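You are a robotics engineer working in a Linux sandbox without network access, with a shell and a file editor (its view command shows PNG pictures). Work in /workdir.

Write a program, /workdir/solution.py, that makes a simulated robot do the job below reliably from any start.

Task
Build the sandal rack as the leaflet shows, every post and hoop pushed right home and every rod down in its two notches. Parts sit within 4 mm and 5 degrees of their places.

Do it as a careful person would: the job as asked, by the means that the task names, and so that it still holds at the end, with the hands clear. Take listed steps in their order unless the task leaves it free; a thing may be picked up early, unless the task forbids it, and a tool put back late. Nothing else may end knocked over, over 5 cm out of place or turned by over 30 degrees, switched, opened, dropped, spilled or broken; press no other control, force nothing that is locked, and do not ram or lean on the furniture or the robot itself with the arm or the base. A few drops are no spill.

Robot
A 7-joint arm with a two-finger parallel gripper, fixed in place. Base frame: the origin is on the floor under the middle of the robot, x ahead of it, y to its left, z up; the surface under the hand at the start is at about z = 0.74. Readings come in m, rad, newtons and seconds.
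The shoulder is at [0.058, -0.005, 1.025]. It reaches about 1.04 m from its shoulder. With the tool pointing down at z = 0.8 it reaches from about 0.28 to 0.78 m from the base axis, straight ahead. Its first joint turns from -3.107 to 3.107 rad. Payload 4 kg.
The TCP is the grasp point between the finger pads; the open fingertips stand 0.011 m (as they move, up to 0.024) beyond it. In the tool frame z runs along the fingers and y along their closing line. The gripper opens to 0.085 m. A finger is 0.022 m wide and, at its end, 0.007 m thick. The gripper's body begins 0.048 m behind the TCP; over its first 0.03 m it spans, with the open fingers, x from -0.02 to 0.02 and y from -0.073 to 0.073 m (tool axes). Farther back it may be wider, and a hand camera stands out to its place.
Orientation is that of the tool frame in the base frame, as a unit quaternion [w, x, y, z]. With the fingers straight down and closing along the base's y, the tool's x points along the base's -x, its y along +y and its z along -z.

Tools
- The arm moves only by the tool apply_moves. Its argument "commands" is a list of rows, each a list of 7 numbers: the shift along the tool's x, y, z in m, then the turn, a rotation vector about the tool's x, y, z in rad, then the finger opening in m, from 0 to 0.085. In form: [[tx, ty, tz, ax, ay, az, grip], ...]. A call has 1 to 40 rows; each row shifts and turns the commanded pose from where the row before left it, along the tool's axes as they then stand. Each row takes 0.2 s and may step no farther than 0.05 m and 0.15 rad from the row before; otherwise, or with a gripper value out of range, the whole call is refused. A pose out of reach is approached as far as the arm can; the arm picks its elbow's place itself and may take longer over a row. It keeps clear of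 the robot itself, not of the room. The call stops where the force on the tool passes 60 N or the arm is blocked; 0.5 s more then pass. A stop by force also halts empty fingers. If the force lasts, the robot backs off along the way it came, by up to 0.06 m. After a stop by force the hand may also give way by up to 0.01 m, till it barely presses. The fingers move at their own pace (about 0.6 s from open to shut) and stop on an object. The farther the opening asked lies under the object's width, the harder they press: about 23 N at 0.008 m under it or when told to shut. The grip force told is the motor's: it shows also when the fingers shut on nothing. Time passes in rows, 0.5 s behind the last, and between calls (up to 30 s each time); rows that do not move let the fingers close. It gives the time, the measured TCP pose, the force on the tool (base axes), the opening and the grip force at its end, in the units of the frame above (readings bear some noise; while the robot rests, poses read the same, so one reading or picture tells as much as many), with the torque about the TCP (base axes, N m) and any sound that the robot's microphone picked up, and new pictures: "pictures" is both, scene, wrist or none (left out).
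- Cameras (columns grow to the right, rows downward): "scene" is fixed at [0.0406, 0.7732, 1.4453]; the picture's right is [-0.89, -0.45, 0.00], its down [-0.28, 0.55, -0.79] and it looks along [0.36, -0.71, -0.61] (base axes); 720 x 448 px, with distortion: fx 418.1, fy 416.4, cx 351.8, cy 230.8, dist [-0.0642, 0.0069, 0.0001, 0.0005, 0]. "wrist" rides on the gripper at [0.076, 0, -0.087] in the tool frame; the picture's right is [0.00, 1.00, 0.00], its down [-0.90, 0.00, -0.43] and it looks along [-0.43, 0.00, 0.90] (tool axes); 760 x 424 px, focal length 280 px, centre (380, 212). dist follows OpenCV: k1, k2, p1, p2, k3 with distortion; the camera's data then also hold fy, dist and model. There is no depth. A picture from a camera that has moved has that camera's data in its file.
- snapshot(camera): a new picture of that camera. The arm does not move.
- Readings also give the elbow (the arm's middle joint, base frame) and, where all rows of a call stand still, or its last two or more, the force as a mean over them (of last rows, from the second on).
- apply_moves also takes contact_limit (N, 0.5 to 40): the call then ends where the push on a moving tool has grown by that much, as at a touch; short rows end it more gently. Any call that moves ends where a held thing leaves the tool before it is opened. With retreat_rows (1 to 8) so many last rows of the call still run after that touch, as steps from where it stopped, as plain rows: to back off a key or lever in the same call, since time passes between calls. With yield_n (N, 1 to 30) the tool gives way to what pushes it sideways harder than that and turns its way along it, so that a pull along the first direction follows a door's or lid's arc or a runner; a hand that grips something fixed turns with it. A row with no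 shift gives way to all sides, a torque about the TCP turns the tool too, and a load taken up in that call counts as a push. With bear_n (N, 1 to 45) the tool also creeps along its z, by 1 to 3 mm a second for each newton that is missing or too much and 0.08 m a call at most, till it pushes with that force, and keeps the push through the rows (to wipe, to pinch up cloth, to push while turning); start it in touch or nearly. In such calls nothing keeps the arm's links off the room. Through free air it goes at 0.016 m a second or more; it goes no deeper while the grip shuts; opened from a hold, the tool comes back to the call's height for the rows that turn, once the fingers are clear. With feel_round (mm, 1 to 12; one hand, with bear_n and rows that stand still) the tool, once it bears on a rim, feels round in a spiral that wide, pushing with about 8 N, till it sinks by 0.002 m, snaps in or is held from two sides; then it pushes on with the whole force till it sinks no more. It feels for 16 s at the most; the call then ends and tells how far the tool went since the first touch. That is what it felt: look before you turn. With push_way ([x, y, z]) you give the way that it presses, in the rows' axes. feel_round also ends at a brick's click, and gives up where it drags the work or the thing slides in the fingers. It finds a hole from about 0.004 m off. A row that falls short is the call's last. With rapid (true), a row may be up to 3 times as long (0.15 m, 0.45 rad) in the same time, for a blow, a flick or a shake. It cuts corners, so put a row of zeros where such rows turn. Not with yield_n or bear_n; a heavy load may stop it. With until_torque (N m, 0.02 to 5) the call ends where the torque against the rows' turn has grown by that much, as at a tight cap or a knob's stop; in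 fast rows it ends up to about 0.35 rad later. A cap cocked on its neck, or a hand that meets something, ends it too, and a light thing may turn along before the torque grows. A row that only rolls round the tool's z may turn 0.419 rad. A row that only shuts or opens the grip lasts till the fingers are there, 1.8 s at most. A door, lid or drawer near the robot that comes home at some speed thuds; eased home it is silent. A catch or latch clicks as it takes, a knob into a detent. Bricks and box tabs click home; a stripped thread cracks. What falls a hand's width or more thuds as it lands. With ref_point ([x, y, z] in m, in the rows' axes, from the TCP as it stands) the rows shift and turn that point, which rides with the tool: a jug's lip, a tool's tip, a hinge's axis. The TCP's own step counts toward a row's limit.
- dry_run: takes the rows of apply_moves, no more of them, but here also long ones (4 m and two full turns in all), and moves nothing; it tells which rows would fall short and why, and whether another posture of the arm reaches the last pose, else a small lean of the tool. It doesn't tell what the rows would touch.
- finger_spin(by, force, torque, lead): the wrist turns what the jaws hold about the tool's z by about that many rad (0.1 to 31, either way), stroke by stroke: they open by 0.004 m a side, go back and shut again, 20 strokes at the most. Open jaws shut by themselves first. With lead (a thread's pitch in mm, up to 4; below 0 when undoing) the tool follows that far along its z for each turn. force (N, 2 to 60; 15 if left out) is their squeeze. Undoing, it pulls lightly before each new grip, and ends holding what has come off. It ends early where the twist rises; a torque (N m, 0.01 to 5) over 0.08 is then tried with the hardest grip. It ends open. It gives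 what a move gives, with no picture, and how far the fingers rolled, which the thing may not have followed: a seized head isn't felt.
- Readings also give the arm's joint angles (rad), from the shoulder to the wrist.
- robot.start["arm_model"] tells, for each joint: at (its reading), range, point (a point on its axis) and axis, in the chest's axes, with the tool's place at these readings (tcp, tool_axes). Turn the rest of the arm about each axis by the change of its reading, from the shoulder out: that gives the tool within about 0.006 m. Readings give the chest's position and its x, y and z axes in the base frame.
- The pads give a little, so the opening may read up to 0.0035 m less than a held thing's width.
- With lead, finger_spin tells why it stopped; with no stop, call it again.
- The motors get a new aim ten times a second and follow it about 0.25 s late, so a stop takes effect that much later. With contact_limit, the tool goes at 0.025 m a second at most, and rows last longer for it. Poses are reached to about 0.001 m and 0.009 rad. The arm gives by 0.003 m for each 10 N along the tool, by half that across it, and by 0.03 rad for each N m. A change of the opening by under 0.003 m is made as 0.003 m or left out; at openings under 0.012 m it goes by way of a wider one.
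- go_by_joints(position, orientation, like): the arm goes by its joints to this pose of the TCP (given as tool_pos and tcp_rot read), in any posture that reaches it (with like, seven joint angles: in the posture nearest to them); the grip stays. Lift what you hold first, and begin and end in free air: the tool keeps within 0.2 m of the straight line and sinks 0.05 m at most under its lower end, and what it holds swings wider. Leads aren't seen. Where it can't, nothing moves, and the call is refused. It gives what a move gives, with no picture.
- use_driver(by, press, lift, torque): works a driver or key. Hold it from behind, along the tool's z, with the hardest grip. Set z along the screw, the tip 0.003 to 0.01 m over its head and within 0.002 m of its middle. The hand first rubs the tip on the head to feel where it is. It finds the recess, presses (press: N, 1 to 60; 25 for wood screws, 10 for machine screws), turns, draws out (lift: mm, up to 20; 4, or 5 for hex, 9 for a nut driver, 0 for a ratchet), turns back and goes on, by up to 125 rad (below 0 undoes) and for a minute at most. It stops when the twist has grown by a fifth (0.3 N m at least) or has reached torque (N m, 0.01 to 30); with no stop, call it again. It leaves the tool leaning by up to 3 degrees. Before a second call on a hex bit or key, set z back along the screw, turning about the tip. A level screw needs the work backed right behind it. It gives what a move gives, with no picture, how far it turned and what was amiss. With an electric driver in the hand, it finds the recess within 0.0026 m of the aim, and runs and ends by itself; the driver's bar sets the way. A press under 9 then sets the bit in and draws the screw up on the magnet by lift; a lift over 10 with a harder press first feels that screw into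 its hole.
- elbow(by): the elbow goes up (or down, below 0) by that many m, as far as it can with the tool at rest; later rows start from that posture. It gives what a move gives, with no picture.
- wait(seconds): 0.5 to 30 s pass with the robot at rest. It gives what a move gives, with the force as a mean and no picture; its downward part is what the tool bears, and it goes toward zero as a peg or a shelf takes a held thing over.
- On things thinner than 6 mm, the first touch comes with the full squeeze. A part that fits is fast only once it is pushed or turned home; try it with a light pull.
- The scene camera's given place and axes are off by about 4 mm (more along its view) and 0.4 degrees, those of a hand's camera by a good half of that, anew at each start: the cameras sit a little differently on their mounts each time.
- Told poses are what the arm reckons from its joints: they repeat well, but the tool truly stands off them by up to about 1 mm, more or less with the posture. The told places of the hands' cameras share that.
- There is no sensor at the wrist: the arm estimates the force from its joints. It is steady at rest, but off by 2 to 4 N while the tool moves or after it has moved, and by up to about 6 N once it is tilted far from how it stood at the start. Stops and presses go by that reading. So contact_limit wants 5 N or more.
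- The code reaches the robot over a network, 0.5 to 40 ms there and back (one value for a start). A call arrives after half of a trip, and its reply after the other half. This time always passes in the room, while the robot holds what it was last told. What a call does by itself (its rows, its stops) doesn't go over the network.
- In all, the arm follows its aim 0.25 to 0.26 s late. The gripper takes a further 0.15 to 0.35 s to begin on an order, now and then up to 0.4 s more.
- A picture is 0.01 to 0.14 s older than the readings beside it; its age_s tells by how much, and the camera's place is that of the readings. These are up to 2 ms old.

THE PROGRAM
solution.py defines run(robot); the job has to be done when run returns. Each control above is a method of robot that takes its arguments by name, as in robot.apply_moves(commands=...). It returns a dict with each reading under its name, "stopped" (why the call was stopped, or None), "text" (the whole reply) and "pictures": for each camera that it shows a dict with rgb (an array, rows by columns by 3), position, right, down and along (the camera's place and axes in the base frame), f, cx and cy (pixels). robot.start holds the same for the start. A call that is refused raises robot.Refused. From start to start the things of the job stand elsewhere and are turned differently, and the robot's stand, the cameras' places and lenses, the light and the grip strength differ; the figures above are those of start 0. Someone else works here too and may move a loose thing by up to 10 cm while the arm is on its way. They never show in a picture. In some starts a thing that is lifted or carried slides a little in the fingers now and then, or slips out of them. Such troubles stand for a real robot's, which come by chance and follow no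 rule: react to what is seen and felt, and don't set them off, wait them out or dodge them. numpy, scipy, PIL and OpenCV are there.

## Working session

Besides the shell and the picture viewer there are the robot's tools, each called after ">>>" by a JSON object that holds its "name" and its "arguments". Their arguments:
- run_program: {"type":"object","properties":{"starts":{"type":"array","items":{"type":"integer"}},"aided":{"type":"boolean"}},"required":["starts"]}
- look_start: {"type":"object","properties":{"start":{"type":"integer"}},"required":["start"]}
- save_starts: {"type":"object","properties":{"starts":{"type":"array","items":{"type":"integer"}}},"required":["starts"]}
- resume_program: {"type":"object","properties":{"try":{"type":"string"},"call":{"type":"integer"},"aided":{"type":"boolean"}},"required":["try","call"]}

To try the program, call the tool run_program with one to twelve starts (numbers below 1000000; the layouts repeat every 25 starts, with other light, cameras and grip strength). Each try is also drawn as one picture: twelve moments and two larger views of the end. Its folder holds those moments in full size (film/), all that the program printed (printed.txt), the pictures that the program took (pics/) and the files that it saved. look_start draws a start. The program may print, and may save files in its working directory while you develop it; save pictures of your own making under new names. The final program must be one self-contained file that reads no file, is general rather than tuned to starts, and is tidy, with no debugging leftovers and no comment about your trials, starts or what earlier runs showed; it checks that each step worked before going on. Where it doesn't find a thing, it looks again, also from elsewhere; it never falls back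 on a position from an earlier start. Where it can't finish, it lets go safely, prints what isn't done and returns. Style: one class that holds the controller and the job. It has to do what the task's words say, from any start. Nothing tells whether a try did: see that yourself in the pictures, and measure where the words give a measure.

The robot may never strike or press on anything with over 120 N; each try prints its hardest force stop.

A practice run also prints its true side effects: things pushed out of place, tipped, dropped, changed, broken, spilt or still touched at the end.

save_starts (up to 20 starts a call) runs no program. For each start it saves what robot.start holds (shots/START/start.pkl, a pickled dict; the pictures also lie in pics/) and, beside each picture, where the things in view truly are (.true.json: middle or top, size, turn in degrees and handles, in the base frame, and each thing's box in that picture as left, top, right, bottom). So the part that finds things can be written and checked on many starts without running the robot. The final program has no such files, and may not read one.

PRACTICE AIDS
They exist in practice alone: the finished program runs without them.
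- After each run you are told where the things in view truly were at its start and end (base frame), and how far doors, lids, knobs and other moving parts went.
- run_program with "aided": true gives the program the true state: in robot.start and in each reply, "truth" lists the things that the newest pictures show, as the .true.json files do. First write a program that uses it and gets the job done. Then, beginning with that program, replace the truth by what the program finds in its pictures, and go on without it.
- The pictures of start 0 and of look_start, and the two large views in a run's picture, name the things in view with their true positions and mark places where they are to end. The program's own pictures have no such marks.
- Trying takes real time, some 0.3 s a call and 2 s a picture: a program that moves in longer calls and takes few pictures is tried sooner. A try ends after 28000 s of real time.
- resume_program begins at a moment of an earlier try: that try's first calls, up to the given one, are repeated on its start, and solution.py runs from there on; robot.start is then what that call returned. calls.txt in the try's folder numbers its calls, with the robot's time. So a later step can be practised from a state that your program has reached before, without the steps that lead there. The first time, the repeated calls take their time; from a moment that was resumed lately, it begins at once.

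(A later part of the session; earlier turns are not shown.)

```bash
cd /workdir; cat src/e_plan.py
```

```text
    # ---------------------------------------------------------------- choosing grasps

    def obstacles(self, but=None):
        """Points on all things, and under the high ones too, since the hand comes from above."""
        clouds = [moved(thing.pose, KIT[thing.kind].skin) for thing in self.things if thing is not but]
        cloud = np.vstack(clouds + [self.table * Z])
        under = np.vstack([cloud[k::7] - 0.04 * k * Z for k in range(1, 8)])
        return np.vstack([cloud, under[under[:, 2] > self.table]])

    def skyline(self, place=0 * X, radius=np.inf):
        cloud = self.obstacles()
        return cloud[norm((cloud - place)[:, :2], axis=1) < radius, 2].max(initial=self.table + 0.13)

    @staticmethod
    def strain(T, lift):
        """How awkward it is for the arm to reach a tool pose and to rise from it; infinite if it can't."""
        reach = [norm(wrist_of(T) + height * Z) for height in (0, lift)]
        if min(reach) < NEAREST or max(reach) > FARTHEST or T[2, 2] > -0.45:
            return np.inf
        twist, bend, roll = posture(T)[1]
        if abs(twist) > 1.7 or not 0.2 < bend < MOST_BEND - 1.5 * lift or abs(roll) > 2.6:
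            return np.inf
        margins = np.array(((max(reach) - 0.68) / 0.05, (0.3 - min(reach)) / 0.06, (0.5 - bend) / 0.2))
        return 6 * (1 + T[2, 2]) + 0.1 * roll ** 2 + twist ** 2 + (np.maximum(margins, 0) ** 2).sum()

    def crowding(self, T, gap, cloud):
        """A cost for how near the hand and the arm come to anything; infinite if they would touch it."""
        boxes = hand_boxes(gap)
        if (moved(T, corners(boxes))[:, 1:] < (self.bench.pose[1, 3] + WALL, self.table + 0.0015)).any():
            return np.inf
        local = moved(inv(T), cloud)
        near = ((local > boxes.min((0, 1)) - 0.015) & (local < boxes.max((0, 1)) + 0.015)).all(1)
        room = distances(local[near], boxes).min(initial=1)
        joints, high = (0 * Z, posture(T)[0], wrist_of(T)), cloud[cloud[:, 2] > self.table + 0.1] - SHOULDER
        for a, b in zip(joints, joints[1:]):
            share = np.clip((high - a) @ (b - a) / norm(b - a) ** 2, 0, 1)
            room = min(room, (norm(high - a - np.outer(share, b - a), axis=1).min(initial=1) - 0.06) / 3)
        return np.inf if room < 0.0015 else max(0.015 / room - 1, 0)

    def placing(self, slots, grip, gap, cloud, bound=np.inf):
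        """The best of all ways to set a held part in one of the slots: cost, and its pose on the base."""
        best = (bound, None)
        for slot in slots:
            options = []
            for twin in KIT[slot.kind].twins if slot.cost < best[0] else ():
                tool = self.base.pose @ slot.place @ twin @ inv(grip)
                options.append((slot.cost + self.strain(tool, slot.depth + 0.04), slot.place @ twin, tool))
            for cost, place, tool in sorted(options, key=itemgetter(0)):
                if cost < best[0]:
                    best = min(best, (cost + self.crowding(tool, gap, cloud), place), key=itemgetter(0))
        return best

    def covered(self, part):
        """Whether a rod or a rail lies over a part, so that it can't be lifted."""
        bars = [moved(t.pose, KIT[t.kind].core) for t in self.things if t.kind in ("rod", "rail") and t is not part]
        ways = np.vstack(bars + [0 * Z])[:, None] - moved(part.pose, KIT[part.kind].core)
        return ((norm(ways[..., :2], axis=2) < 0.016) & (ways[..., 2] > 0.008)).any()

    def misgiving(self, T):
        """A cost for a grasp that is like one that has missed before."""
        marks = (0.02 * Z, 0.1 * (X - Z))
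        return sum(3 * np.exp(-norm(moved(T - other, marks), axis=1) / (0.015, 0.05)).sum() for other in self.missed)

    def plan_grasp(self, parts, slots, bound, interim):
        """Of all grasps on these parts, the easiest one both to take and to bring to one of the slots."""
        options = []
        for part in parts:
            cloud = self.obstacles(but=part)
            for twin, grasp in product(KIT[part.kind].twins, KIT[part.kind].grasps):
                if interim or not grasp.rough:
                    tool = part.pose @ twin @ grasp.tool
                    options.append(Record(cost=grasp.cost + part.failures + self.strain(tool, 0.14), part=part,
                                          twin=twin, grasp=grasp, tool=tool, cloud=cloud, spots=interim and slots))
        best, least = Record(cost=bound, part=None), min(slot.cost for slot in slots) + 2 * interim
        for plan in sorted(options, key=attrgetter("cost")):
            if plan.cost + least >= best.cost:
                break
            grip, gap = inv(plan.grasp.tool), plan.grasp.opening
            plan.cost += self.crowding(plan.tool, gap, plan.cloud) + self.misgiving(plan.tool)
            if plan.cost + least < best.cost:
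                cost, place = self.placing(slots, grip, gap, plan.cloud, best.cost - plan.cost)
                if place is not None:
                    best, plan.cost = plan, plan.cost + cost
        return best

    def free_spots(self, kind):
        """Slots in which a part could rest on the bare table, or a rod in the cradle, with room round it."""
        others = KDTree(np.vstack([self.obstacles(but=self.bench), moved(self.bench.pose, LEAFLET)])[:, :2])
        spots = CRADLE
        if kind != "rod":
            spots = [pose((x, y, 0), yaw * Z) @ self.random.choice(KIT[kind].rests)
                     for x, y, yaw in self.random.uniform(*BARE_TOP, (3000, 3))]
        spots = self.bench.pose @ spots
        room = np.minimum([others.query(moved(T, KIT[kind].core)[:, :2])[0].min() for T in spots], 0.08)
        return [Record(kind=kind, pose=spots[k], place=inv(self.base.pose) @ spots[k], depth=0.03, failures=0,
                       cost=5.4 - 30 * room[k]) for k in np.argsort(-room.clip(0, 0.045))[:100] if room[k] > 0.025]

    def plan(self, parts, slot, at_once=True):
        """Plans to fit a part at once or, where that is too awkward, first to lay it down in a better way.

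        A part that has fallen over may have to be laid down twice: to turn it, and to stand it up.
        """
        parts, goals = [part for part in parts if not self.covered(part)], [slot]
        best = self.plan_grasp(parts if at_once else [], goals, np.inf, False)
        for again, bearable in enumerate((9, 22)):
            spots = self.free_spots(slot.kind) if parts and best.cost > bearable else []
            if not spots:
                break
            for spot in spots:
                spot.cost += self.plan_grasp([spot], goals, best.cost, again).cost
            goals = sorted(spots, key=attrgetter("cost"))
            best = min(best, self.plan_grasp(parts, goals, best.cost, True), key=attrgetter("cost"))
        return best if best.part else None

    def plans_to_free(self, part, slot):
        """Plans to take the uppermost parts off the rack, if the rack is what keeps the hand from a part."""
        fitted, everything = [other.part for other in self.slots], self.things
        self.things = [thing for thing in everything if all(thing is not other for other in fitted)]
        would_help, self.things = self.plan([part], slot), everything
        layers = ([other for other in self.top_tier() if other.kind == kind] for kind in ("hoop", "rod", "post", "rail"))
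        uppermost = next(filter(None, layers), []) if would_help else []
        for other in sorted(uppermost, key=lambda other: norm((other.part.pose - part.pose)[:2, 3])):
            yield self.plan([other.part], other, at_once=False)

    def plans(self, slot):
        """What could be done next, the most urgent first.

        What has fallen into the rack comes out. Then goes what lies close to the rack, before that grows higher.
        """
        def within(margin, part):
            return (abs((inv(self.base.pose) @ part.pose)[:2, 3]) - margin < (0.19, 0.115)).all()

        for part in self.loose():
            if within(0, part) and part.failures < 6:
                own = self.next_slot(part.kind)
                yield self.plan([part], own, at_once=own is slot)
                yield from self.plans_to_free(part, own)
        parts = self.loose(slot.kind)
        yield self.plan([part for part in parts if within(0.07, part) and part.failures < 2], slot)
        yield self.plan(parts, slot)
        for part in parts:
            yield from self.plans_to_free(part, slot)
```

```bash
cd /workdir; cat src/f_job.py src/z_tail.py
```

```text
    # ---------------------------------------------------------------- taking a part

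    @staticmethod
    def backed_off(tool, way):
        """A pose upward from a grasp, along the faces of the pads."""
        return pose(way * unit(Z - tool[2, 1] * tool[:3, 1])) @ tool

    def take(self, slot):
        """Picks up a part for the slot, or moves one that lies awkwardly to a better place."""
        plan = next(filter(None, self.plans(slot)), None)
        if not plan:
            raise RuntimeError(f"no {slot.kind} lies where it can be taken")
        part, self.grasp, self.jaws = plan.part, plan.grasp, plan.grasp.opening
        part.pose = part.pose @ plan.twin
        part.failures += 1
        self.missed.append(plan.tool)
        view = self.travel(self.backed_off(part.pose @ self.grasp.tool, 0.07))
        if not self.still_there(part):
            raise RuntimeError(f"a {part.kind} is not where it was")
        part.pose = self.fit(part, part.views + [view, view]).pose
        self.close_on(part)
        self.missed.pop()
        self.lift()
        if plan.spots:
            self.lay_down(plan.spots)

    def still_there(self, part):
        """Whether the last picture agrees with where a part was seen before."""
        seen = self.fit(part, [self.view], tuple(np.array(KIT[part.kind].play) / 3))
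        gone = seen.share < 0.55 - 0.1 * min(part.failures, 3) and seen.evidence < -10
        return not gone and norm((seen.pose - part.pose)[:2, 3]) < 0.005

    def close_on(self, part):
        """Lowers the fingers round a part and shuts them; backs away if they don't get it."""
        target = part.pose @ self.grasp.tool
        if self.grasp.opening < self.grasp.width + 0.01:
            self.settle(self.backed_off(target, 0.03), [tip_reach(self.gap) * Z])
        if self.probe(target, 8, 0.005, look=True) and self.still_there(part):
            if self.stopped:
                self.move([raised(self.tool, 0.003)])
            self.set_jaws(0)
            if self.gap > self.grasp.width - 0.004:
                part.grip, self.held = inv(self.tool) @ part.pose, part
                return self.forget(part)
            self.set_jaws(self.grasp.opening)
        self.move(self.line(self.backed_off(self.tool, 0.06), 0.015))
        raise RuntimeError(f"the fingers did not get round a {part.kind}")

    def lift(self):
        """Lifts the held part a little, and puts it down again if it doesn't sit well in the fingers."""
        part = self.held
        self.probe(raised(self.tool, 0.04), 30, 0.005, look=True)
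        square = self.square_up()
        self.measure_grip()
        match = self.fit(part, [self.view], (0, 0.001, 0, 0.007, 0, 0))
        if not self.grasp.rough and (not square or match.share < 0.5 - 0.1 * part.failures):
            self.probe(raised(self.tool, -0.04), 8, 0.005)
            self.let_go()
            raise RuntimeError(f"a {part.kind} sat askew in the fingers")
        part.grip = match.pose
        self.measure_swing()

    def square_up(self):
        """If the opening shows that the flat pads have centred and straightened the held part, takes that in."""
        if abs(self.gap - self.grasp.width) > 0.0035:
            return False
        part, frame = self.held, self.held.grip @ self.grasp.frame
        axis, middle = frame[:3, 0], frame[:3, 3]
        straight = axis * (1, 0, 1)
        if part.kind == "rail":
            axis = frame[:3, abs(frame[1, :3]).argmax()]
            straight = axis * Y
        part.grip = pose(middle * (1, 0, 1), swing(axis, straight)) @ pose(-middle) @ part.grip
        return True

    def measure_grip(self, least=0.003):
        """Finds whether a held rail or hoop has slid or swung between the pads by at least so much.

        Chrome parts mirror too much of what is round them for this; their slide is found by touch.
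        """
        part, feet = self.held, KIT[self.held.kind].feet
        if part.kind not in PLASTIC:
            return

        def shifted(match):
            return norm(moved(match.pose, feet) - moved(part.grip, feet), axis=1).max() > least

        matches = [self.fit(part, [self.view], (0.0003, 0.0003, 0.0005, 0.003, 0.004, 0.002))]
        for slide, swung in product((-0.008, 0, 0.008, 0.016, 0.024), (-0.2, 0, 0.2)):
            start = pose(-slide * self.tool[2, :3] * (1, 0, 1), swung * Y) @ part.grip
            matches.append(self.fit(part, [self.view], (0.002, 0.0005, 0.003, 0.01, 0.06, 0.004), start))
        best = max(matches, key=lambda match: match.evidence - 25 * shifted(match))
        if best.evidence > 0 and shifted(best):
            part.grip = best.pose
            self.square_up()

    def measure_swing(self):
        """Finds from its lower end how far a held post has swung between the pads; its slide must be known."""
        if self.held.kind == "post":
            match = self.fit(self.held, [self.view], (0, 0.0005, 0, 0.005, 0.015, 0), outline="post end")
            if match.share > 0.55:
                self.held.grip = match.pose

    def let_go(self):
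        part, self.held = self.held, None
        part.pose = self.tool @ part.grip
        self.things.append(part)
        self.set_jaws(self.grasp.opening)
        if self.grasp.rough:
            self.probe(self.tool @ pose(-0.03 * Z), 8, 0.005)
        self.probe(self.backed_off(self.tool, 0.06), 20, 0.015, look=True)
        return part

    def lay_down(self, spots):
        """Sets the held part down on the handiest of the spots, and looks how it has come to rest."""
        part, rest = self.held, self.base.pose @ self.place_among(spots)
        self.travel(raised(rest @ inv(part.grip), 0.07))
        self.square_up()
        self.measure_grip()
        self.settle(raised(rest @ inv(part.grip), 0.03), moved(part.grip, KIT[part.kind].feet))
        self.probe(raised(self.tool, -0.045), 5, 0.003)
        self.let_go()
        part.views = self.look_at(part.pose[:3, 3], 0.07)
        part.pose, part.failures = self.fit(part, part.views).pose, 0

    def lay_aside(self):
        self.lay_down(self.free_spots(self.held.kind))

    def place_among(self, slots):
        _, place = self.placing(slots, self.held.grip, self.grasp.opening, self.obstacles())
        if place is None:
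            raise RuntimeError(f"a {self.held.kind} can't be set down the way it is held")
        return place

    # ---------------------------------------------------------------- fitting a part

    def errors(self, slot, T, points):
        """How far points of a part at pose T are from where they belong."""
        return moved(T, points) - moved(self.base.pose @ slot.place, points)

    def heights(self, slot):
        """How far the feet of the held part are above their seats."""
        return self.errors(slot, self.tool @ self.held.grip, KIT[slot.kind].feet)[:, 2]

    def tool_over(self, slot, height, offset=0 * X):
        x, y, turn = slot.sway + offset
        return self.base.pose @ pose((x, y, height)) @ slot.place @ pose(turn=turn * Z) @ inv(self.held.grip)

    def line_up(self, slot, least=0.003):
        """Brings the held part over its slot; measures both from where it hides little, and on the way down."""
        slot.place, views = self.place_among([slot]), []
        above = self.tool_over(slot, slot.depth + 0.045)
        for outlook in OUTLOOKS[slot.kind]:
            views.append(self.travel(pose(above[:3, :3] @ outlook * (1, 1, 0)) @ above))
            self.measure_grip(least)
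        self.measure_rack(views)
        self.move(self.line(self.tool_over(slot, slot.depth + 0.04), 0.015))
        self.probe(self.tool_over(slot, slot.depth + 0.012), 6, 0.004, look=True)
        self.measure_rack(views + [self.view])
        if slot.kind == "hoop":
            self.measure_sway(slot, views)

    def measure_sway(self, slot, views):
        """The top rails have some play along the rods: finds how far the one under a hoop's slot is off."""
        rails = [other.part for other in self.top_tier() if other.kind == "rail"]
        rail = min(rails, key=lambda rail: norm((rail.pose - self.tool)[:3, 3]))
        match = self.fit(rail, views, (0.001, 0.002, 0.001, 0.003, 0.003, 0.01))
        shift = (inv(self.base.pose) @ (match.pose - rail.pose))[:2, 3]
        slot.sway = np.r_[shift, rotvec(inv(rail.pose) @ match.pose)[2]] * (match.share > 0.5)

    def peck(self, slot, offset):
        """One try at the way in; tells whether the part went in and came to a stop on its seat."""
        entry = 0.008 if slot.kind == "hoop" else 0.004
        self.settle(self.tool_over(slot, slot.depth + 0.003, offset), moved(self.held.grip, KIT[slot.kind].feet))
        self.probe(raised(self.tool, -0.003 - 2 * entry), 5)
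        if self.heights(slot).max() > slot.depth - entry:
            return False
        seat = raised(self.tool, -self.heights(slot).mean())
        self.probe(raised(seat, -0.008), 6 if slot.kind == "rod" else 12, 0.003, look=slot.kind in PLASTIC)
        borne = self.stopped or self.tool[2, 3] > seat[2, 3] - 0.0055
        self.measure_grip()
        return borne and self.heights(slot).max() < 0.35 * slot.depth

    def feel_rim(self, slot):
        """Sets the held part lightly on the rim beside its slot, to learn how far down it hangs."""
        self.probe(raised(self.tool, slot.depth + 0.004), 20, 0.005)
        self.move(self.line(self.tool_over(slot, self.heights(slot).mean(), 0.012 * Y), 0.006))
        if self.probe(self.tool_over(slot, slot.depth - 0.025, 0.012 * Y), 5):
            raise RuntimeError(f"no rim was felt under a {slot.kind}")
        sag = self.heights(slot).mean() - slot.depth
        self.held.grip = inv(self.tool) @ raised(self.tool @ self.held.grip, -sag)

    def insert(self, slot):
        """Feels for the way into the slot, at places ever farther from where it was seen."""
        for count, offset in enumerate(PECKS[slot.kind]):
            if self.peck(slot, offset):
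                return
            if count % 7 == 0:
                self.feel_rim(slot)
            clear = raised(self.tool, 0.008 + max(slot.depth - self.heights(slot).min(), 0))
            if slot.kind in PLASTIC:
                self.probe(raised(clear, 0.012), 20, 0.005)
                self.line_up(slot, least=0)
            else:
                self.probe(clear, 20, 0.005, look=True)
                self.measure_swing()
                self.measure_rack([self.view])
        raise RuntimeError(f"a {slot.kind} would not go in")

    def inspect(self, slot, part):
        """Measures a fitted part from two sides; gives how far it is aside and how far it stands proud."""
        tops, first = KIT[part.kind].tops, self.view
        radius, bearing, height = to_polar(pose(moved(self.base.pose @ slot.place, tops).mean(0)) @ DOWN)[:3]
        spin = to_polar(self.tool)[5]
        part.views = [first, self.travel(from_polar(radius, bearing, height + 0.1, spin=spin - np.sign(spin) * PI / 2))]
        self.measure_rack(part.views)
        starts = [raised(self.base.pose @ slot.place, share * slot.depth) for share in (0, 0.5, 1)]
        match = max((self.fit(part, part.views, start=start) for start in starts),
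                    key=lambda m: m.evidence - 3 * norm(self.errors(slot, m.pose, tops).mean(0)) / MM)
        if match.share < 0.5:
            return np.inf, np.inf
        part.pose = match.pose
        errors = self.errors(slot, part.pose, tops)
        return norm(errors[:, :2].mean(0)), errors[:, 2].max()

    def press(self, part, hand):
        """Pushes on the top of a part with the shut fingertips, the hand turned as given."""
        self.jaws = 0
        fingertip = moved(hand, (-0.007 * np.clip(20 * hand[2, 0], -1, 1), 0, tip_reach(0)))
        for top in moved(part.pose, KIT[part.kind].tops):
            touch = pose(top - fingertip) @ hand
            self.travel(raised(touch, 0.01))
            self.probe(raised(touch, -0.03), 35)
            self.send(self.line(raised(self.tool, 0.07), 0.015))
        self.set_jaws(self.grasp.opening, look=True)

    def fill(self, slot):
        """Fits the held part and checks it. One that sits wrong counts as loose, and is taken again."""
        self.line_up(slot)
        self.insert(slot)
        if slot.sway.any():
            upright = self.tool_over(slot, 0, -slot.sway) @ inv(self.tool_over(slot, 0))
            self.probe(raised(upright @ self.tool, 0.002), 8)
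        hand = self.tool
        part = self.let_go()
        aside, proud = self.inspect(slot, part)
        if proud > 0.003 and aside < 0.004 and part.kind != "rod":
            self.press(part, hand)
            aside, proud = self.inspect(slot, part)
        slot.sure = max(aside, proud) < (0.007 if part.kind == "rod" else 0.0038)
        slot.tries += 1
        if not slot.sure and slot.tries < 3:
            raise RuntimeError(f"a {part.kind} does not sit right")
        slot.part = part

    # ---------------------------------------------------------------- the job

    def build(self):
        """Fills slot after slot. At the start, after a setback and at the end it looks at everything anew."""
        setbacks, known = 0, False
        for _ in range(4 * len(self.slots)):
            try:
                if not self.base or setbacks > 1 or abs(self.twist) > 0.9:
                    self.unfold()
                if not known:
                    self.take_stock()
                if self.held:
                    self.lay_aside()
                slot = self.next_slot()
                if not slot:
                    return
                self.take(slot)
                if self.held:
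                    self.fill(slot)
                setbacks, known = 0, bool(self.next_slot())
            except (RuntimeError, self.robot.Refused) as trouble:
                print(f"Setback: {trouble}.")
                setbacks, known = setbacks + 1, False
                if setbacks > 6:
                    return

    def finish(self):
        """Leaves the hand empty and clear of everything, and tells what is not done."""
        for step in (self.lay_aside, self.set_down, self.rise):
            try:
                if self.held or step == self.rise:
                    step()
            except (RuntimeError, self.robot.Refused) as trouble:
                print(f"Setback: {trouble}.")
        for slot in self.slots:
            if not slot.part or not slot.sure:
                print(f"Not {'confirmed' if slot.part else 'done'}: a {slot.kind} of step {slot.step}.")
        if all(slot.part and slot.sure for slot in self.slots):
            print("The rack is built.")

    def set_down(self):
        """Lowers the held part onto whatever is under it."""
        self.probe(raised(self.tool, self.table - self.tool[2, 3]), 6, 0.004)
        self.let_go()


def run(robot):
    builder = RackBuilder(robot)
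    try:
        builder.build()
    finally:
        builder.finish()
```

```bash
cd /workdir; cat dev/hooks.py; cat dev/t38.py; cat dev/t40.py; cat dev/t37.py; ls /tmp/cases
```

```text
# ======== dev hooks
import pickle, time, traceback, os
np.set_printoptions(suppress=True, precision=1, linewidth=200)
LOG = dict(views=[], fits=[], events=[], truth=[])
OUT = []
def say(*a): OUT.append(' '.join(map(str, a)))
_print = print
def print(*a):
    say('PRINT', *a)
    if not str(a[0]).startswith('Not done') and OUT.count(OUT[-1]) < 3: _print(*a)
def d6(A, B): return np.r_[(A - B)[:3, 3] * 1e3, rotvec(A @ inv(B)) * 1e3].round(1).tolist()
def wrap(name, after=None, before=None):
    f = getattr(RackBuilder, name)
    def g(s, *a, **k):
        c = before(s, *a, **k) if before else None
        r = f(s, *a, **k)
        if after: after(s, c, r, *a, **k)
        return r
    setattr(RackBuilder, name, g)
def a_read(s, c, r, reply):
    s.reply = reply; s.calls = getattr(s, 'calls', -1) + 1
    p = (reply.get('pictures') or {}).get('wrist')
    if p:
        s.view.id = len(LOG['views'])
        LOG['views'].append(dict(jpg=cv2.imencode('.jpg', p['rgb'], [cv2.IMWRITE_JPEG_QUALITY, 97, cv2.IMWRITE_JPEG_SAMPLING_FACTOR, cv2.IMWRITE_JPEG_SAMPLING_FACTOR_444])[1], told=s.view.told, tool=s.view.tool, gap=s.gap, f=p['f'], centre=s.view.centre, call=s.calls,
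            held=s.held and (s.held.kind, s.held.grip), truth=reply.get('truth')))
    LOG.setdefault('joints', []).append(reply['joint angles'])
    if 'out of reach' in reply['text']: say('    SHORT', s.calls, [l for l in reply['text'].split('\n') if 'out of reach' in l][0][40:200], reply['joint angles'])
    snd = [l for l in reply['text'].split('\n') if 'sound' in l or 'heard' in l or 'microphone' in l]
    if snd: say('    SOUND', s.calls, snd)
    if reply['stopped'] and 'as was asked' not in reply['stopped']: say('    STOP', s.calls, reply['stopped'][:200], np.array(reply['joint angles']), reply['tool_pos'], reply['wrist_force'], reply['finger_gap'])
wrap('read', a_read)
def a_fit(s, c, r, part, views, play=None, start=None, riders=(), outline=None):
    ev = r.evidence; r = (r.pose, r.share); s.allfits = getattr(s, 'allfits', {}); s.allfits[r[0].tobytes()] = (round(r[1], 2), int(ev))
    if not getattr(s, 'quiet', 0):
        LOG['fits'].append(dict(kind=part.kind, views=[v.id for v in views], play=play, start=c, result=r, held=part is s.held, mount=s.mount, table=s.table, riders=[(x.part.kind, x.place) for x in riders],
            things=[(t.kind, t.pose, t is part or any(x.part is t for x in riders)) for t in s.things], grip=s.held and s.held.grip))
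        say('    fit', len(LOG['fits']) - 1, part.kind, [v.id for v in views][-3:], d6(r[0], c), round(r[1], 2), ev)
wrap('fit', a_fit, lambda s, part, views, play=None, start=None, riders=(), outline=None: start if start is not None else part.grip if part is s.held else part.pose)
def hush(s, *a, **k): s.quiet = getattr(s, 'quiet', 0) + 1; return s.held and s.held.grip
def a_find(s, c, r, kind, views, count, poses=None):
    s.quiet -= 1
    if count: say('  find', kind, count, [(t.pose[:3, 3] * 1e3).round().astype(int).tolist() + [float(x) for x in s.allfits[t.pose.tobytes()]] for t in r], 'views', views[0].id)
wrap('find', a_find, hush)
wrap('look_at', lambda s, c, r, place, h: say('  look_at', place * 1e3, round(s.tool[2, 3], 2)))
def a_mount(s, c, r, views): s.quiet -= 1; say('  mount', r, d6(s.mount, np.eye(4)), s.base.pose[:3, 3] * 1e3)
wrap('solve_mount', a_mount, hush)
def a_grip(s, c, r, *a):
    s.quiet -= 1
    if s.held.kind in ('post', 'rod'): return
    LOG['events'].append(dict(what='grip', kind=s.held.kind, view=s.view.id, before=c, after=s.held.grip, mount=s.mount, things=[(t.kind, t.pose) for t in s.things]))
    f = KIT[s.held.kind].feet
    if s.held.grip is not c: say('    grip v', s.view.id, d6(s.held.grip, c), 'feet', ((moved(s.held.grip, f) - moved(c, f)) * 1e3).round(1).tolist(), *s.allfits.get(s.held.grip.tobytes(), ()))
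wrap('measure_grip', a_grip, hush)
def a_probe(s, c, r, target, force, *a, **k): say('    probe', s.calls, force, 'left', (s.tool - target)[:3, 3] * 1e3, 'z', round(s.tool[2, 3] * 1e3, 1), 'F', s.reply['wrist_force'], 'stop' if s.stopped else '', 'gap', s.gap)
wrap('probe', a_probe)
def a_settle(s, c, r, target, points): say('    settle', s.calls - c, ((moved(s.tool, points) - moved(target, points)) * 1e3).round(1).tolist())
wrap('settle', a_settle, lambda s, *a: s.calls)
def a_plan(s, c, r, *a, **k):
    if k.get('twice') is False: return
    if not r: return a[0] and say('    noplan', [(p.pose[:3, 3] * 1e3).round().tolist() for p in a[0]])
    T = r.part.pose @ r.twin @ r.grasp.tool
    say('    plan', r.part.pose[:3, 3] * 1e3, 'g', r.grasp.cost, 'RELAY' * bool(r.spots), r.grasp.width, 'cost', round(r.cost, 1), 'tilt', round(np.degrees(np.arccos(min(1, -T[2, 2])))), np.array(posture(T)[1]))
wrap('plan', a_plan)
def b_fill(s, slot):
    i = [x is slot for x in s.slots].index(True)
    if i >= STOP_AT: raise KeyboardInterrupt
    say('SLOT', i, slot.kind, 'call', s.calls, 'view', len(LOG['views']), 't', s.reply['time'])
wrap('take', None, b_fill)
def a_peck(s, c, r, slot, offset):
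    say('  peck', offset * 1e3, s.heights(slot) * 1e3, bool(r)); s.pecks = getattr(s, 'pecks', 0) + (not r)
wrap('peck', a_peck)
def a_rim(s, c, r, slot): say('  rim', d6(s.held.grip, c))
wrap('feel_rim', a_rim, lambda s, slot: s.held.grip)
def a_inspect(s, c, r, slot, part):
    say('  inspect', np.array(r) * 1e3)
    s.marks = getattr(s, 'marks', []) + [f'{slot.kind[:2]}{r[0] * 1e3:.1f}/{r[1] * 1e3:.1f}' + (f'[{s.pecks}]' if s.pecks else '')]; s.pecks = 0
    T = s.reply.get('truth') or []
    for t in T:
        if t['name'] == 'rack base' or t['name'].endswith(slot.kind) and norm(np.array(t['centre']) - part.pose[:3, 3]) < 0.04: say('    TRUE', t['name'], t['centre'], t['yaw'], t['tilt'], t['foot_top_z'])
wrap('inspect', a_inspect)
wrap('measure_sway', lambda s, c, r, slot, views: say('  sway', slot.sway * 1e3))
wrap('unfold', lambda s, c, r: say('  unfold', c, s.reply['joint angles']), lambda s: s.reply['joint angles'])
def a_rum(s, c, r, kind, views, place): s.quiet -= 1; LOG['events'].append(dict(what='rummage', view=-1, kind=kind, views=[v.id for v in views], place=place, mount=s.mount, table=s.table, things=[(t.kind, t.pose) for t in s.things]))
wrap('rummage', a_rum, hush)
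_send = RackBuilder.send
def dropping_send(s, poses, look=False, **k):
    """Test of the recovery: let go of the part somewhere on the way to the rack."""
    i = [not x.part for x in s.slots].index(True) if s.held else -1
    if i >= 0 and i in s.drops and len(poses) > 12 and not k:
        s.drops.remove(i); n = int(s.dice.integers(3, len(poses)))
        held, s.held = s.held, None
        steps = [inv(a) @ b for a, b in zip([s.tool] + poses, poses)][:n + 2]
        rows = [[*t[:3, 3].tolist(), *rotvec(t).tolist(), 0.05 if j >= n else 0.] for j, t in enumerate(steps)] + [[0] * 6 + [.05]]
        for j in range(0, len(rows), 40): s.read(s.robot.apply_moves(commands=rows[j:j + 40]))
        say('  DROP', i, n, len(poses), s.tool[:3, 3] * 1e3); s.held = held
        s.read(s.robot.apply_moves(commands=[[0] * 7])); return _send(s, [s.tool])
    return _send(s, poses, look, **k)
RackBuilder.send = dropping_send
def test_fill(s, slot):
    s.fills = getattr(s, 'fills', 0) + 1; say('TESTFILL', s.fills); s.marks = getattr(s, 'marks', []) + [f'held@{s.calls}']
    if s.fills == 1: raise RuntimeError('test')
    if s.fills > 4: raise KeyboardInterrupt
    s.drops = [0]; slot.place = s.place_among([slot]); s.travel(s.tool_over(slot, 0.06))
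def a_lay(s, c, r, place): say('  laid', c.pose[:3, 3] * 1e3, c.pose[2, :3].round(2).tolist(), [(t['centre'], t['tilt']) for t in s.reply.get('truth') or [] if t['name'].endswith(c.kind) and norm(t['centre'] - c.pose[:3, 3]) < 0.1])
wrap('lay_down', a_lay, lambda s, place: s.held)
def run(robot):
    t0 = time.time(); s = RackBuilder(robot)
    s.dice = np.random.default_rng(int(robot.start['pictures']['wrist']['rgb'].sum())); s.drops = [int(s.dice.choice(g)) for g in DROPS]
    if DROPS == [[-1]]: s.slots = s.slots[18:] * 3; RackBuilder.fill = test_fill
    try: s.build(); s.finish()
    except KeyboardInterrupt: pass
    except BaseException: say(traceback.format_exc()); print(traceback.format_exc()[-200:])
    print('filled', sum(bool(x.part) for x in s.slots), 'calls', s.calls, 'views', len(LOG['views']), 'real', round(time.time() - t0), 'cpu', round(time.process_time()), *getattr(s, 'marks', []))
    open('trace.txt', 'w').write('\n'.join(OUT) + '\n'); pickle.dump(LOG, open('log.pkl', 'wb'))
"""rummage on the cases: t38.py variant [filter]"""
from lg import *
from multiprocessing import Pool
cv2.setNumThreads(1)
def case(p):
    C=pickle.load(open(p,'rb')); E=C['E']
    b=blank(); b.mount=E['mount']; b.table=E['table']; b.things=[Record(kind=k,pose=T) for k,T in E['things']]; b.bench=([t for t in b.things if t.kind=='rod cradle']+[Record(kind='rod cradle',pose=pose(t.pose[:3,3])) for t in b.things if t.kind=='post stand'])[0]
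    return b,E,C['true'],[view(C,i) for i in range(len(C['views']))]
old=RackBuilder.cue
def value(v,var):
    im=v.image; k=2*int(7/(v.told[2,3]-.76))+1
    med=cv2.medianBlur(im.astype(np.uint8),k); d=np.log((im+.1*v.level)/(med+.1*v.level))
    if var=='a': return norm(d,axis=2)/.6
    if var=='b': return abs(d[...,2]-d[...,0])/.25+np.maximum(d[...,2],0)/.8
    if var=='c': return np.maximum(d[...,2]-d[...,0],0)/.25+np.maximum(d[...,2],0)/.6
    if var=='d':
        L=np.log(im+.1*v.level); th=lambda a:cv2.morphologyEx(a,cv2.MORPH_TOPHAT,np.ones((k*2//3,)*2))
        return th(cv2.GaussianBlur(L[...,2]-L[...,0],(0,0),1))/.4+th(L[...,2])/.8
def setcue(var):
    def cue(s,v,colour,without=()):
        c=old(s,v,colour,without)
        if colour==SHEEN and var!='0': c[...,0]=np.clip(value(v,var),0,1)*c[...,1]
        return c
    RackBuilder.cue=cue
def one(p):
    b,E,t,V=case(p); kind=E['kind']; R=b.rummage(kind,V,E['place']); c=np.array(t['centre'])
    rank=next((i for i,T in enumerate(R) if norm(T[:3,3]-c)<.012),-1)
    f=b.find(kind,V,1,R); ok=bool(f) and norm(f[0].pose[:3,3]-c)<.008
    return p[12:-4].replace('start',''),kind[0],rank,'ok' if ok else f'WRONG{norm(f[0].pose[:3,3]-c)*1e3:.0f}' if f else 'NONE',round(b.fit(f[0],V).share,2) if f else 0
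if __name__=='__main__':
    setcue(sys.argv[1]); t=time.time()
    R=Pool(2).map(one,sorted(glob.glob(f'/tmp/cases/*{"".join(sys.argv[2:])}*.pkl')),1)
    print(sys.argv[1],sum(r[3]=='ok' for r in R),'of',len(R),round(time.time()-t),'s; ranks',sorted(r[2] for r in R if r[3]=='ok')[-8:],'shares',[r[1]+str(r[4]) for r in sorted(R,key=lambda r:r[4]) if r[3]=='ok'][:8]); print('   ',*[' '.join(map(str,r))+';' for r in R if r[3]!='ok'])
from t38 import *
for k in('post','rod'):
    KIT[k+' stripe']=Record(**{**vars(KIT[k]),'afar':0}); KIT[k+' out']=Record(**{**vars(KIT[k]),'afar':9})
def one(p):
    b,E,t,V=case(p); kind=E['kind']
    if t['foot_top_z'][1]-t['foot_top_z'][0]>.11 and kind=='post': return ''
    R=b.rummage(kind,V,E['place']); c=np.array(t['centre']); o=[]
    for ol in ('',' stripe',' out'):
        M=[b.fit(Record(kind=kind,pose=T),V,outline=kind+ol) for T in R[:12]]; M=[m for m in M if m.hits>80 and b.possible(kind,m.pose)]
        o.append('%.2f/%.2f'%(max([m.share for m in M if norm(m.pose[:3,3]-c)<.008]+[0]),max([m.share for m in M if norm(moved(inv(m.pose),c)[1:])>.015]+[0])))
    return p[12:-4].replace('start','')+' '+kind[0]+' '+' '.join(o)
if __name__=='__main__':
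    R=[r for r in Pool(2).map(one,sorted(glob.glob(f'/tmp/cases/*.pkl')),1) if r]
    for i in range(0,len(R),3): print(' | '.join(R[i:i+3]))
"""collect lost-part searches with truth into /tmp/cases"""
from lg import *
import os
for p in sorted(glob.glob('/workdir/runs/0[12]*/log.pkl')):
    run=p.split('/')[-2]
    if run<'015' or (len(sys.argv)>1 and not run.startswith(sys.argv[1])): continue
    L=load(run); seen=[]
    for k,E in enumerate(e for e in L['events'] if e['what']=='rummage'):
        kind=E['kind']
        if kind not in('post','rod'): continue
        known=[T[:3,3] for kk,T in E['things'] if kk==kind]; T={}
        for i in E['views']:
            for t in L['views'][i]['truth'] or []:
                if t['name'].endswith(kind) and min([norm(t['centre']-q) for q in known]+[1])>.012 and t['centre'][2]>.7: T[tuple(np.round(t['centre'],1))]=t
        if not T: continue
        t=min(T.values(),key=lambda t:norm(t['centre'][:2]-E['place'][:2]))
        if any(norm(np.array(t['centre'])-s)<.01 for s in seen): continue
        seen.append(np.array(t['centre']))
        pickle.dump(dict(E=E,true=t,views=[L['views'][i] for i in E['views']]),open(f'/tmp/cases/{run}_{k}.pkl','wb'))
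        print(run,k,kind,t['centre'],t['yaw'],t['tilt'],t['foot_top_z'],round(norm(t['centre'][:2]-E['place'][:2]),2))
018_start11_0.pkl
018_start11_5.pkl
018_start6_0.pkl
018_start6_2.pkl
018_start6_3.pkl
019_start0_0.pkl
019_start0_1.pkl
019_start0_2.pkl
019_start0_5.pkl
019_start11_1.pkl
019_start11_2.pkl
019_start12_0.pkl
019_start19_1.pkl
022_start13_0.pkl
022_start13_1.pkl
022_start20_0.pkl
022_start20_2.pkl
022_start22_0.pkl
022_start22_1.pkl
022_start24_0.pkl
022_start24_1.pkl
022_start24_2.pkl
022_start24_3.pkl
022_start24_4.pkl
022_start2_0.pkl
022_start5_0.pkl
022_start5_1.pkl
022_start8_2.pkl
022_start8_3.pkl
022_start8_4.pkl
022_start8_5.pkl
022_start8_6.pkl
022_start8_7.pkl
022_start9_0.pkl
022_start9_1.pkl
022_start9_2.pkl
022_start9_4.pkl
023_start10_1.pkl
023_start12_0.pkl
023_start12_1.pkl
023_start12_2.pkl
023_start12_3.pkl
023_start13_0.pkl
023_start13_1.pkl
023_start13_3.pkl
023_start16_1.pkl
023_start18_0.pkl
023_start18_1.pkl
023_start18_3.pkl
023_start23_0.pkl
023_start23_2.pkl
023_start8_0.pkl
023_start8_1.pkl
023_start8_2.pkl
```

```bash
cd /workdir; grep -h "STOP" runs/0[12]*/trace.txt | grep -i "left" | cut -c1-260 | head -20; cat dev/lg.py; ls runs | tail -30
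```

```text
    STOP 125 stopped in row 6: the held thing left the tool; the commanded pose is now the measured one [ 0.6  0.7 -0.2  1.8  0.3  0.7  0.6]
    STOP 122 stopped in row 8: the held thing left the tool; the commanded pose is now the measured one [ 0.4  0.7 -0.4  1.8  0.4  0.7  0.5] [0.4085, 0.2918, 0.7984] [1.4, -0.5, -1.4] 0.0
    STOP 121 stopped in row 6: the held thing left the tool; the commanded pose is now the measured one [ 0.3  0.4 -0.6  1.7  0.3  1.1  0.5] [0.3753, 0.2785, 0.9531] [0.2, 0.9, -1.6] 0.0
    STOP 72 stopped in row 20: the held thing left the tool; the commanded pose is now the measured one [-0.1  0.5 -0.2  1.3  0.1  1.4 -0.2] [0.5735, 0.0166, 1.0148] [-2.1, 0.6, 0.0] 0.0
    STOP 170 stopped in row 9: the held thing left the tool; the commanded pose is now the measured one [-0.1  0.  -0.2  1.6 -0.   1.1  0. ] [0.5076, 0.0459, 1.1603] [2.0, -2.0, 0.1] 0.0
    STOP 90 stopped in row 9: the held thing left the tool; the commanded pose is now the measured one [-0.6  1.   0.2  1.1 -0.3  0.9  0.4] [0.5968, -0.4303, 0.821] [0.6, -0.7, -1.9] 0.0
    STOP 288 stopped in row 5: the held thing left the tool; the commanded pose is now the measured one [-0.9  1.2  0.2  0.4 -0.9  1.  -2.1] [0.6927, -0.614, 0.9495] [2.0, -1.5, 0.1] 0.0
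    STOP 71 stopped in row 16: the held thing left the tool; the commanded pose is now the measured one [-0.3  0.3 -0.   1.6  0.   1.2 -0.1] [0.4539, -0.089, 1.0168] [-0.2, -0.1, -0.1] 0.0
    STOP 115 stopped in row 10: the held thing left the tool; the commanded pose is now the measured one [-0.7  1.   0.1  0.9 -0.1  1.2  0.6] [0.558, -0.4273, 0.8209] [-0.7, 0.4, -1.5] 0.0
    STOP 254 stopped in row 15: the held thing left the tool; the commanded pose is now the measured one [-0.5  0.6  0.1  0.7 -0.1  1.8  0.4] [0.5278, -0.2891, 1.1377] [-1.5, -0.8, 0.4] 0.0
    STOP 50 stopped in row 25: the held thing left the tool; the commanded pose is now the measured one [-0.1  0.5 -0.2  1.2  0.1  1.4  0. ] [0.5836, 0.02, 1.0174] [0.8, -0.9, -0.2] 0.0
    STOP 180 stopped in row 7: the held thing left the tool; the commanded pose is now the measured one [ 0.4  0.5 -0.3  1.6  0.1  1.1  0.6] [0.4339, 0.2581, 0.9539] [0.8, 0.0, -0.7] 0.0
    STOP 698 stopped in row 6: the held thing left the tool; the commanded pose is now the measured one [ 0.4  0.4 -0.4  1.7  0.2  1.1  0.6] [0.3935, 0.2768, 0.9641] [3.2, 0.6, -2.4] 0.0
    STOP 165 stopped in row 8: the held thing left the tool; the commanded pose is now the measured one [ 0.2  0.5 -0.2  1.6 -0.   1.3  0.8] [0.4374, 0.1878, 0.9638] [-0.5, -0.2, -1.1] 0.0
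    STOP 405 stopped in row 14: the held thing left the tool; the commanded pose is now the measured one [ 0.7  0.3 -0.   1.2  0.1  1.7  0.6] [0.394, 0.2515, 1.1076] [0.7, -2.2, -1.4] 0.0
    STOP 59 stopped in row 24: the held thing left the tool; the commanded pose is now the measured one [-0.1  0.4 -0.   1.5  0.   1.3 -0. ] [0.507, -0.0599, 1.0164] [-2.2, 0.2, -1.3] 0.0
    STOP 242 stopped in row 4: the held thing left the tool; the commanded pose is now the measured one [-1.4  1.1  0.3  0.6 -0.9  1.4  1.5] [0.3432, -0.6877, 0.9422] [3.8, -2.0, -0.7] 0.0
    STOP 320 stopped in row 17: the held thing left the tool; the commanded pose is now the measured one [ 0.5  0.3 -0.1  1.4  0.   1.4  0.4] [0.4245, 0.2618, 1.0932] [-1.8, -0.9, 0.9] 0.0
    STOP 342 stopped in row 5: the held thing left the tool; the commanded pose is now the measured one [ 0.7  0.5 -0.3  1.6  0.4  1.   0.4] [0.4031, 0.3891, 0.9408] [0.2, -1.0, 1.0] 0.0
    STOP 492 stopped in row 8: the held thing left the tool; the commanded pose is now the measured one [-0.9  1.1  0.2  1.  -0.9  1.1 -1.4] [0.6033, -0.4784, 0.8013] [-0.3, -1.9, 0.9] 0.0
"""usage: lg.py RUN item... ; item = vN (view) | fN (fit overlay, last view; fN.k = k-th view) | gN (grip overlay at view N). opts: s=scale c=cols crop=WxH"""
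from off import *
def load(run): return pickle.load(open(glob.glob(f'/workdir/runs/{run}*/log.pkl')[0] if not run.count('_') else f'/workdir/runs/{run}/log.pkl','rb'))
def view(L,i,held=None):
    d=L['views'][i]; im=cv2.GaussianBlur(cv2.imdecode(d['jpg'],1).astype(np.float32),(0,0),0.7)
    if held is None and d['held']: held=Record(kind=d['held'][0],grip=d['held'][1])
    return Record(told=d['told'],tool=d['tool'],image=im,level=float(np.median(im)),f=d['f'],centre=d['centre'],size=np.array(im.shape[1::-1]),gap=d['gap'],held=held,id=i)
def state(L,n):
    F=L['fits'][n]; b=blank(); b.mount=F['mount']; b.table=F['table']; b.things=[Record(kind=k,pose=T) for k,T,own in F['things'] if not own]
    part=Record(kind=F['kind'],pose=F['result'][0]); return b,part,[view(L,i) for i in F['views']],F
def gstate(L,n):
    E=[e for e in L['events'] if e['view']==n][0]; b=blank(); b.mount=E['mount']; b.things=[Record(kind=k,pose=T) for k,T in E['things']]
    b.held=Record(kind=E['kind'],grip=E['before']); b.view=view(L,n,b.held); b.tool=b.view.tool; return b,E
if __name__=='__main__':
    import os; os.system('rm -f /workdir/pics/a.png')
    L=load(sys.argv[1]); o=dict(a.split('=') for a in sys.argv[2:] if '=' in a); s=float(o.get('s',1)); crop=tuple(map(int,o['crop'].split('x'))) if 'crop' in o else None; ims=[]
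    for a in sys.argv[2:]:
        if '=' in a: continue
        if '_' in a: L=load(a); continue
        if a[0]=='v': im=cv2.resize(cv2.imdecode(L['views'][int(a[1:])]['jpg'],1)[:,:,::-1].copy(),None,fx=s,fy=s)
        if a[0]=='f':
            n,k=(a[1:]+'.-1').split('.')[:2]; b,p,V,F=state(L,int(n)); im=draw(b,[(p,p.pose)]+[(Record(kind=kk),p.pose@T) for kk,T in F['riders']],V[int(k)],s,crop=crop)
        if a[0]=='g': b,E=gstate(L,int(a[1:])); im=draw(b,[(b.held,E['after'])],b.view,s,held=True,crop=crop)
        im=im.copy(); cv2.putText(im,a,(5,20),0,0.7,(255,0,255),2); ims.append(im)
    mont(ims,'/workdir/pics/a.png',int(o.get('c',2)))
019_start1
019_start11
019_start12
019_start15
019_start19
019_start4
019_start7
020_start13
020_start2
020_start20
020_start7
021_start13
021_start2
021_start22
022_start13
022_start2
022_start20
022_start22
022_start24
022_start5
022_start8
022_start9
023_start10
023_start12
023_start13
023_start16
023_start18
023_start23
023_start7
023_start8
```

```bash
cd /workdir; grep -h "STOP" runs/0[12]*/trace.txt | grep -i "left the" | awk '{print $NF}' | sort | uniq -c; grep  "STOP" runs/0[12]*/trace.txt | grep -i "left the" | grep -v " 0.0$" | cut -c1-300; cp -r src /tmp/src_v6a
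```

```text
     36 0.0
      1 0.0152
      1 0.0236
      1 0.6]
runs/010_start3/trace.txt:    STOP 125 stopped in row 6: the held thing left the tool; the commanded pose is now the measured one [ 0.6  0.7 -0.2  1.8  0.3  0.7  0.6]
runs/022_start24/trace.txt:    STOP 401 stopped in row 7: the held thing left the tool; the commanded pose is now the measured one [-1.4  1.2 -0.3  0.9 -0.5  1.1  1.7] [0.4566, -0.587, 0.8006] [-0.9, -1.6, 1.2] 0.0236
runs/023_start16/trace.txt:    STOP 89 stopped in row 4: the held thing left the tool; the commanded pose is now the measured one [ 0.1  0.   0.3  2.2 -0.   0.9 -1.3] [0.3238, -0.0436, 0.9477] [-2.0, 0.1, -1.4] 0.0152
```

```bash
cd /workdir; ls /tmp/src_v6a; grep -A14 "STOP 401" runs/022_start24/trace.txt | cut -c1-200; echo; grep -B6 -A14 "STOP 89" runs/023_start16/trace.txt | cut -c1-200
```

```text
a_head.py
b_move.py
c_see.py
d_find.py
e_plan.py
f_job.py
z_tail.py
    STOP 401 stopped in row 7: the held thing left the tool; the commanded pose is now the measured one [-1.4  1.2 -0.3  0.9 -0.5  1.1  1.7] [0.4566, -0.587, 0.8006] [-0.9, -1.6, 1.2] 0.0236
PRINT Setback: a rail slipped out of the fingers.
    probe 410 10 left [ 0.4 -0.2 -0. ] z 1093.1 F [-2.4, -2.3, 0.4]  gap 0.0853
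    fit 267 base [223, 224, 225] [0.0, -0.1, 0.0, 0.0, 0.0, 1.3] 0.73 1940
    fit 268 hoop [223, 224, 225] [-0.4, 0.1, 0.3, -1.3, -12.3, -0.1] 0.91 807
    fit 269 hoop [223, 224, 225] [-0.3, -0.0, 0.4, 4.3, -17.7, -1.5] 0.9 821
    fit 270 rail [223, 224, 225] [0.1, -0.3, -0.2, -6.1, -1.4, -2.7] 0.74 361
  find rail 1 [[491, -552, 754, 0.86, 1122.0]] views 217
    fit 271 rod [223, 224, 225] [-0.2, 0.1, 0.0, 0.2, 0.0, 0.0] 0.96 468
    fit 272 rod [223, 224, 225] [-0.2, -0.3, -0.1, 0.6, 0.0, -0.1] 0.95 418
    fit 273 rod [223, 224, 225] [0.0, 0.1, -0.3, -1.4, 1.0, -0.0] 0.7 196
    fit 274 rod [223, 224, 225] [0.1, 0.3, -0.9, -0.5, -0.0, -2.5] 0.63 166
    fit 275 rod [223, 224, 225] [0.4, 1.4, -0.9, 1.4, 0.0, -0.6] 0.66 194
    fit 276 rod [223, 224, 225] [0.3, 1.5, -1.1, 6.5, 0.1, -0.1] 0.64 107
SLOT 14 rail call 416 view 230 t 1427.2

    probe 84 8 left [-0.7 -0.5  0.1] z 781.3 F [-0.5, 0.3, 0.7]  gap 0.0465
    fit 55 rail [43] [-0.3, -0.1, 0.0, 0.3, 0.1, 0.4] 0.68 136
    probe 86 30 left [ 0.3  0.4 -0.1] z 821.2 F [-0.8, -1.3, -2.8]  gap 0.026
    fit 56 rail [44] [0.0, 0.3, -0.0, 1.6, 0.0, 0.0] 0.59 66
    fit 57 base [45, 46] [0.1, 0.1, 0.0, 0.0, 0.0, -0.1] 0.85 462
    SOUND 89 ['heard: thud']
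    STOP 89 stopped in row 4: the held thing left the tool; the commanded pose is now the measured one [ 0.1  0.   0.3  2.2 -0.   0.9 -1.3] [0.3238, -0.0436, 0.9477] [-2.0, 0.1, -1.4] 0.0152
PRINT Setback: the arm fell short (stopped in row 4: the held thing left the tool; the commanded pose is now the measured one).
PRINT Setback: a rail slipped out of the fingers.
  unfold [-0.585, 0.124, 0.431, 1.464, -0.079, 1.124, 0.07] [-0.867, 0.082, 0.101, 1.536, -0.012, 1.524, 0.019]
    fit 58 base [53, 54, 55] [0.1, 0.1, 0.0, 0.0, 0.0, -0.5] 0.81 966
    fit 59 hoop [53, 54, 55] [-0.1, -0.0, -0.2, -0.3, 6.1, 2.2] 0.9 580
    fit 60 hoop [53, 54, 55] [0.3, 0.3, -0.3, -3.3, 10.5, 0.0] 0.91 506
    fit 61 rail [53, 54, 55] [-0.3, 0.1, 0.0, -2.4, 2.2, -3.3] 0.96 878
    fit 62 rail [53, 54, 55] [-0.1, -0.1, -0.2, -2.8, -1.5, -0.6] 0.92 1226
    fit 63 rail [53, 54, 55] [-0.1, 0.3, -0.0, -2.0, -1.0, -2.1] 0.91 1116
  look_at [ 350.6 -406.3 1159.9] 0.98
  find rail 1 [[348, -41, 768, 0.88, 973.0]] views 48
    fit 64 rod [53, 54, 55] [-0.0, 0.1, -0.3, 1.7, 0.1, 0.7] 0.95 209
    fit 65 rod [53, 54, 55] [0.1, 0.3, 0.0, -0.4, -0.0, -0.3] 0.95 382
    fit 66 rod [53, 54, 55] [0.0, 0.1, -0.4, -3.3, 0.0, -0.1] 0.92 363
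```

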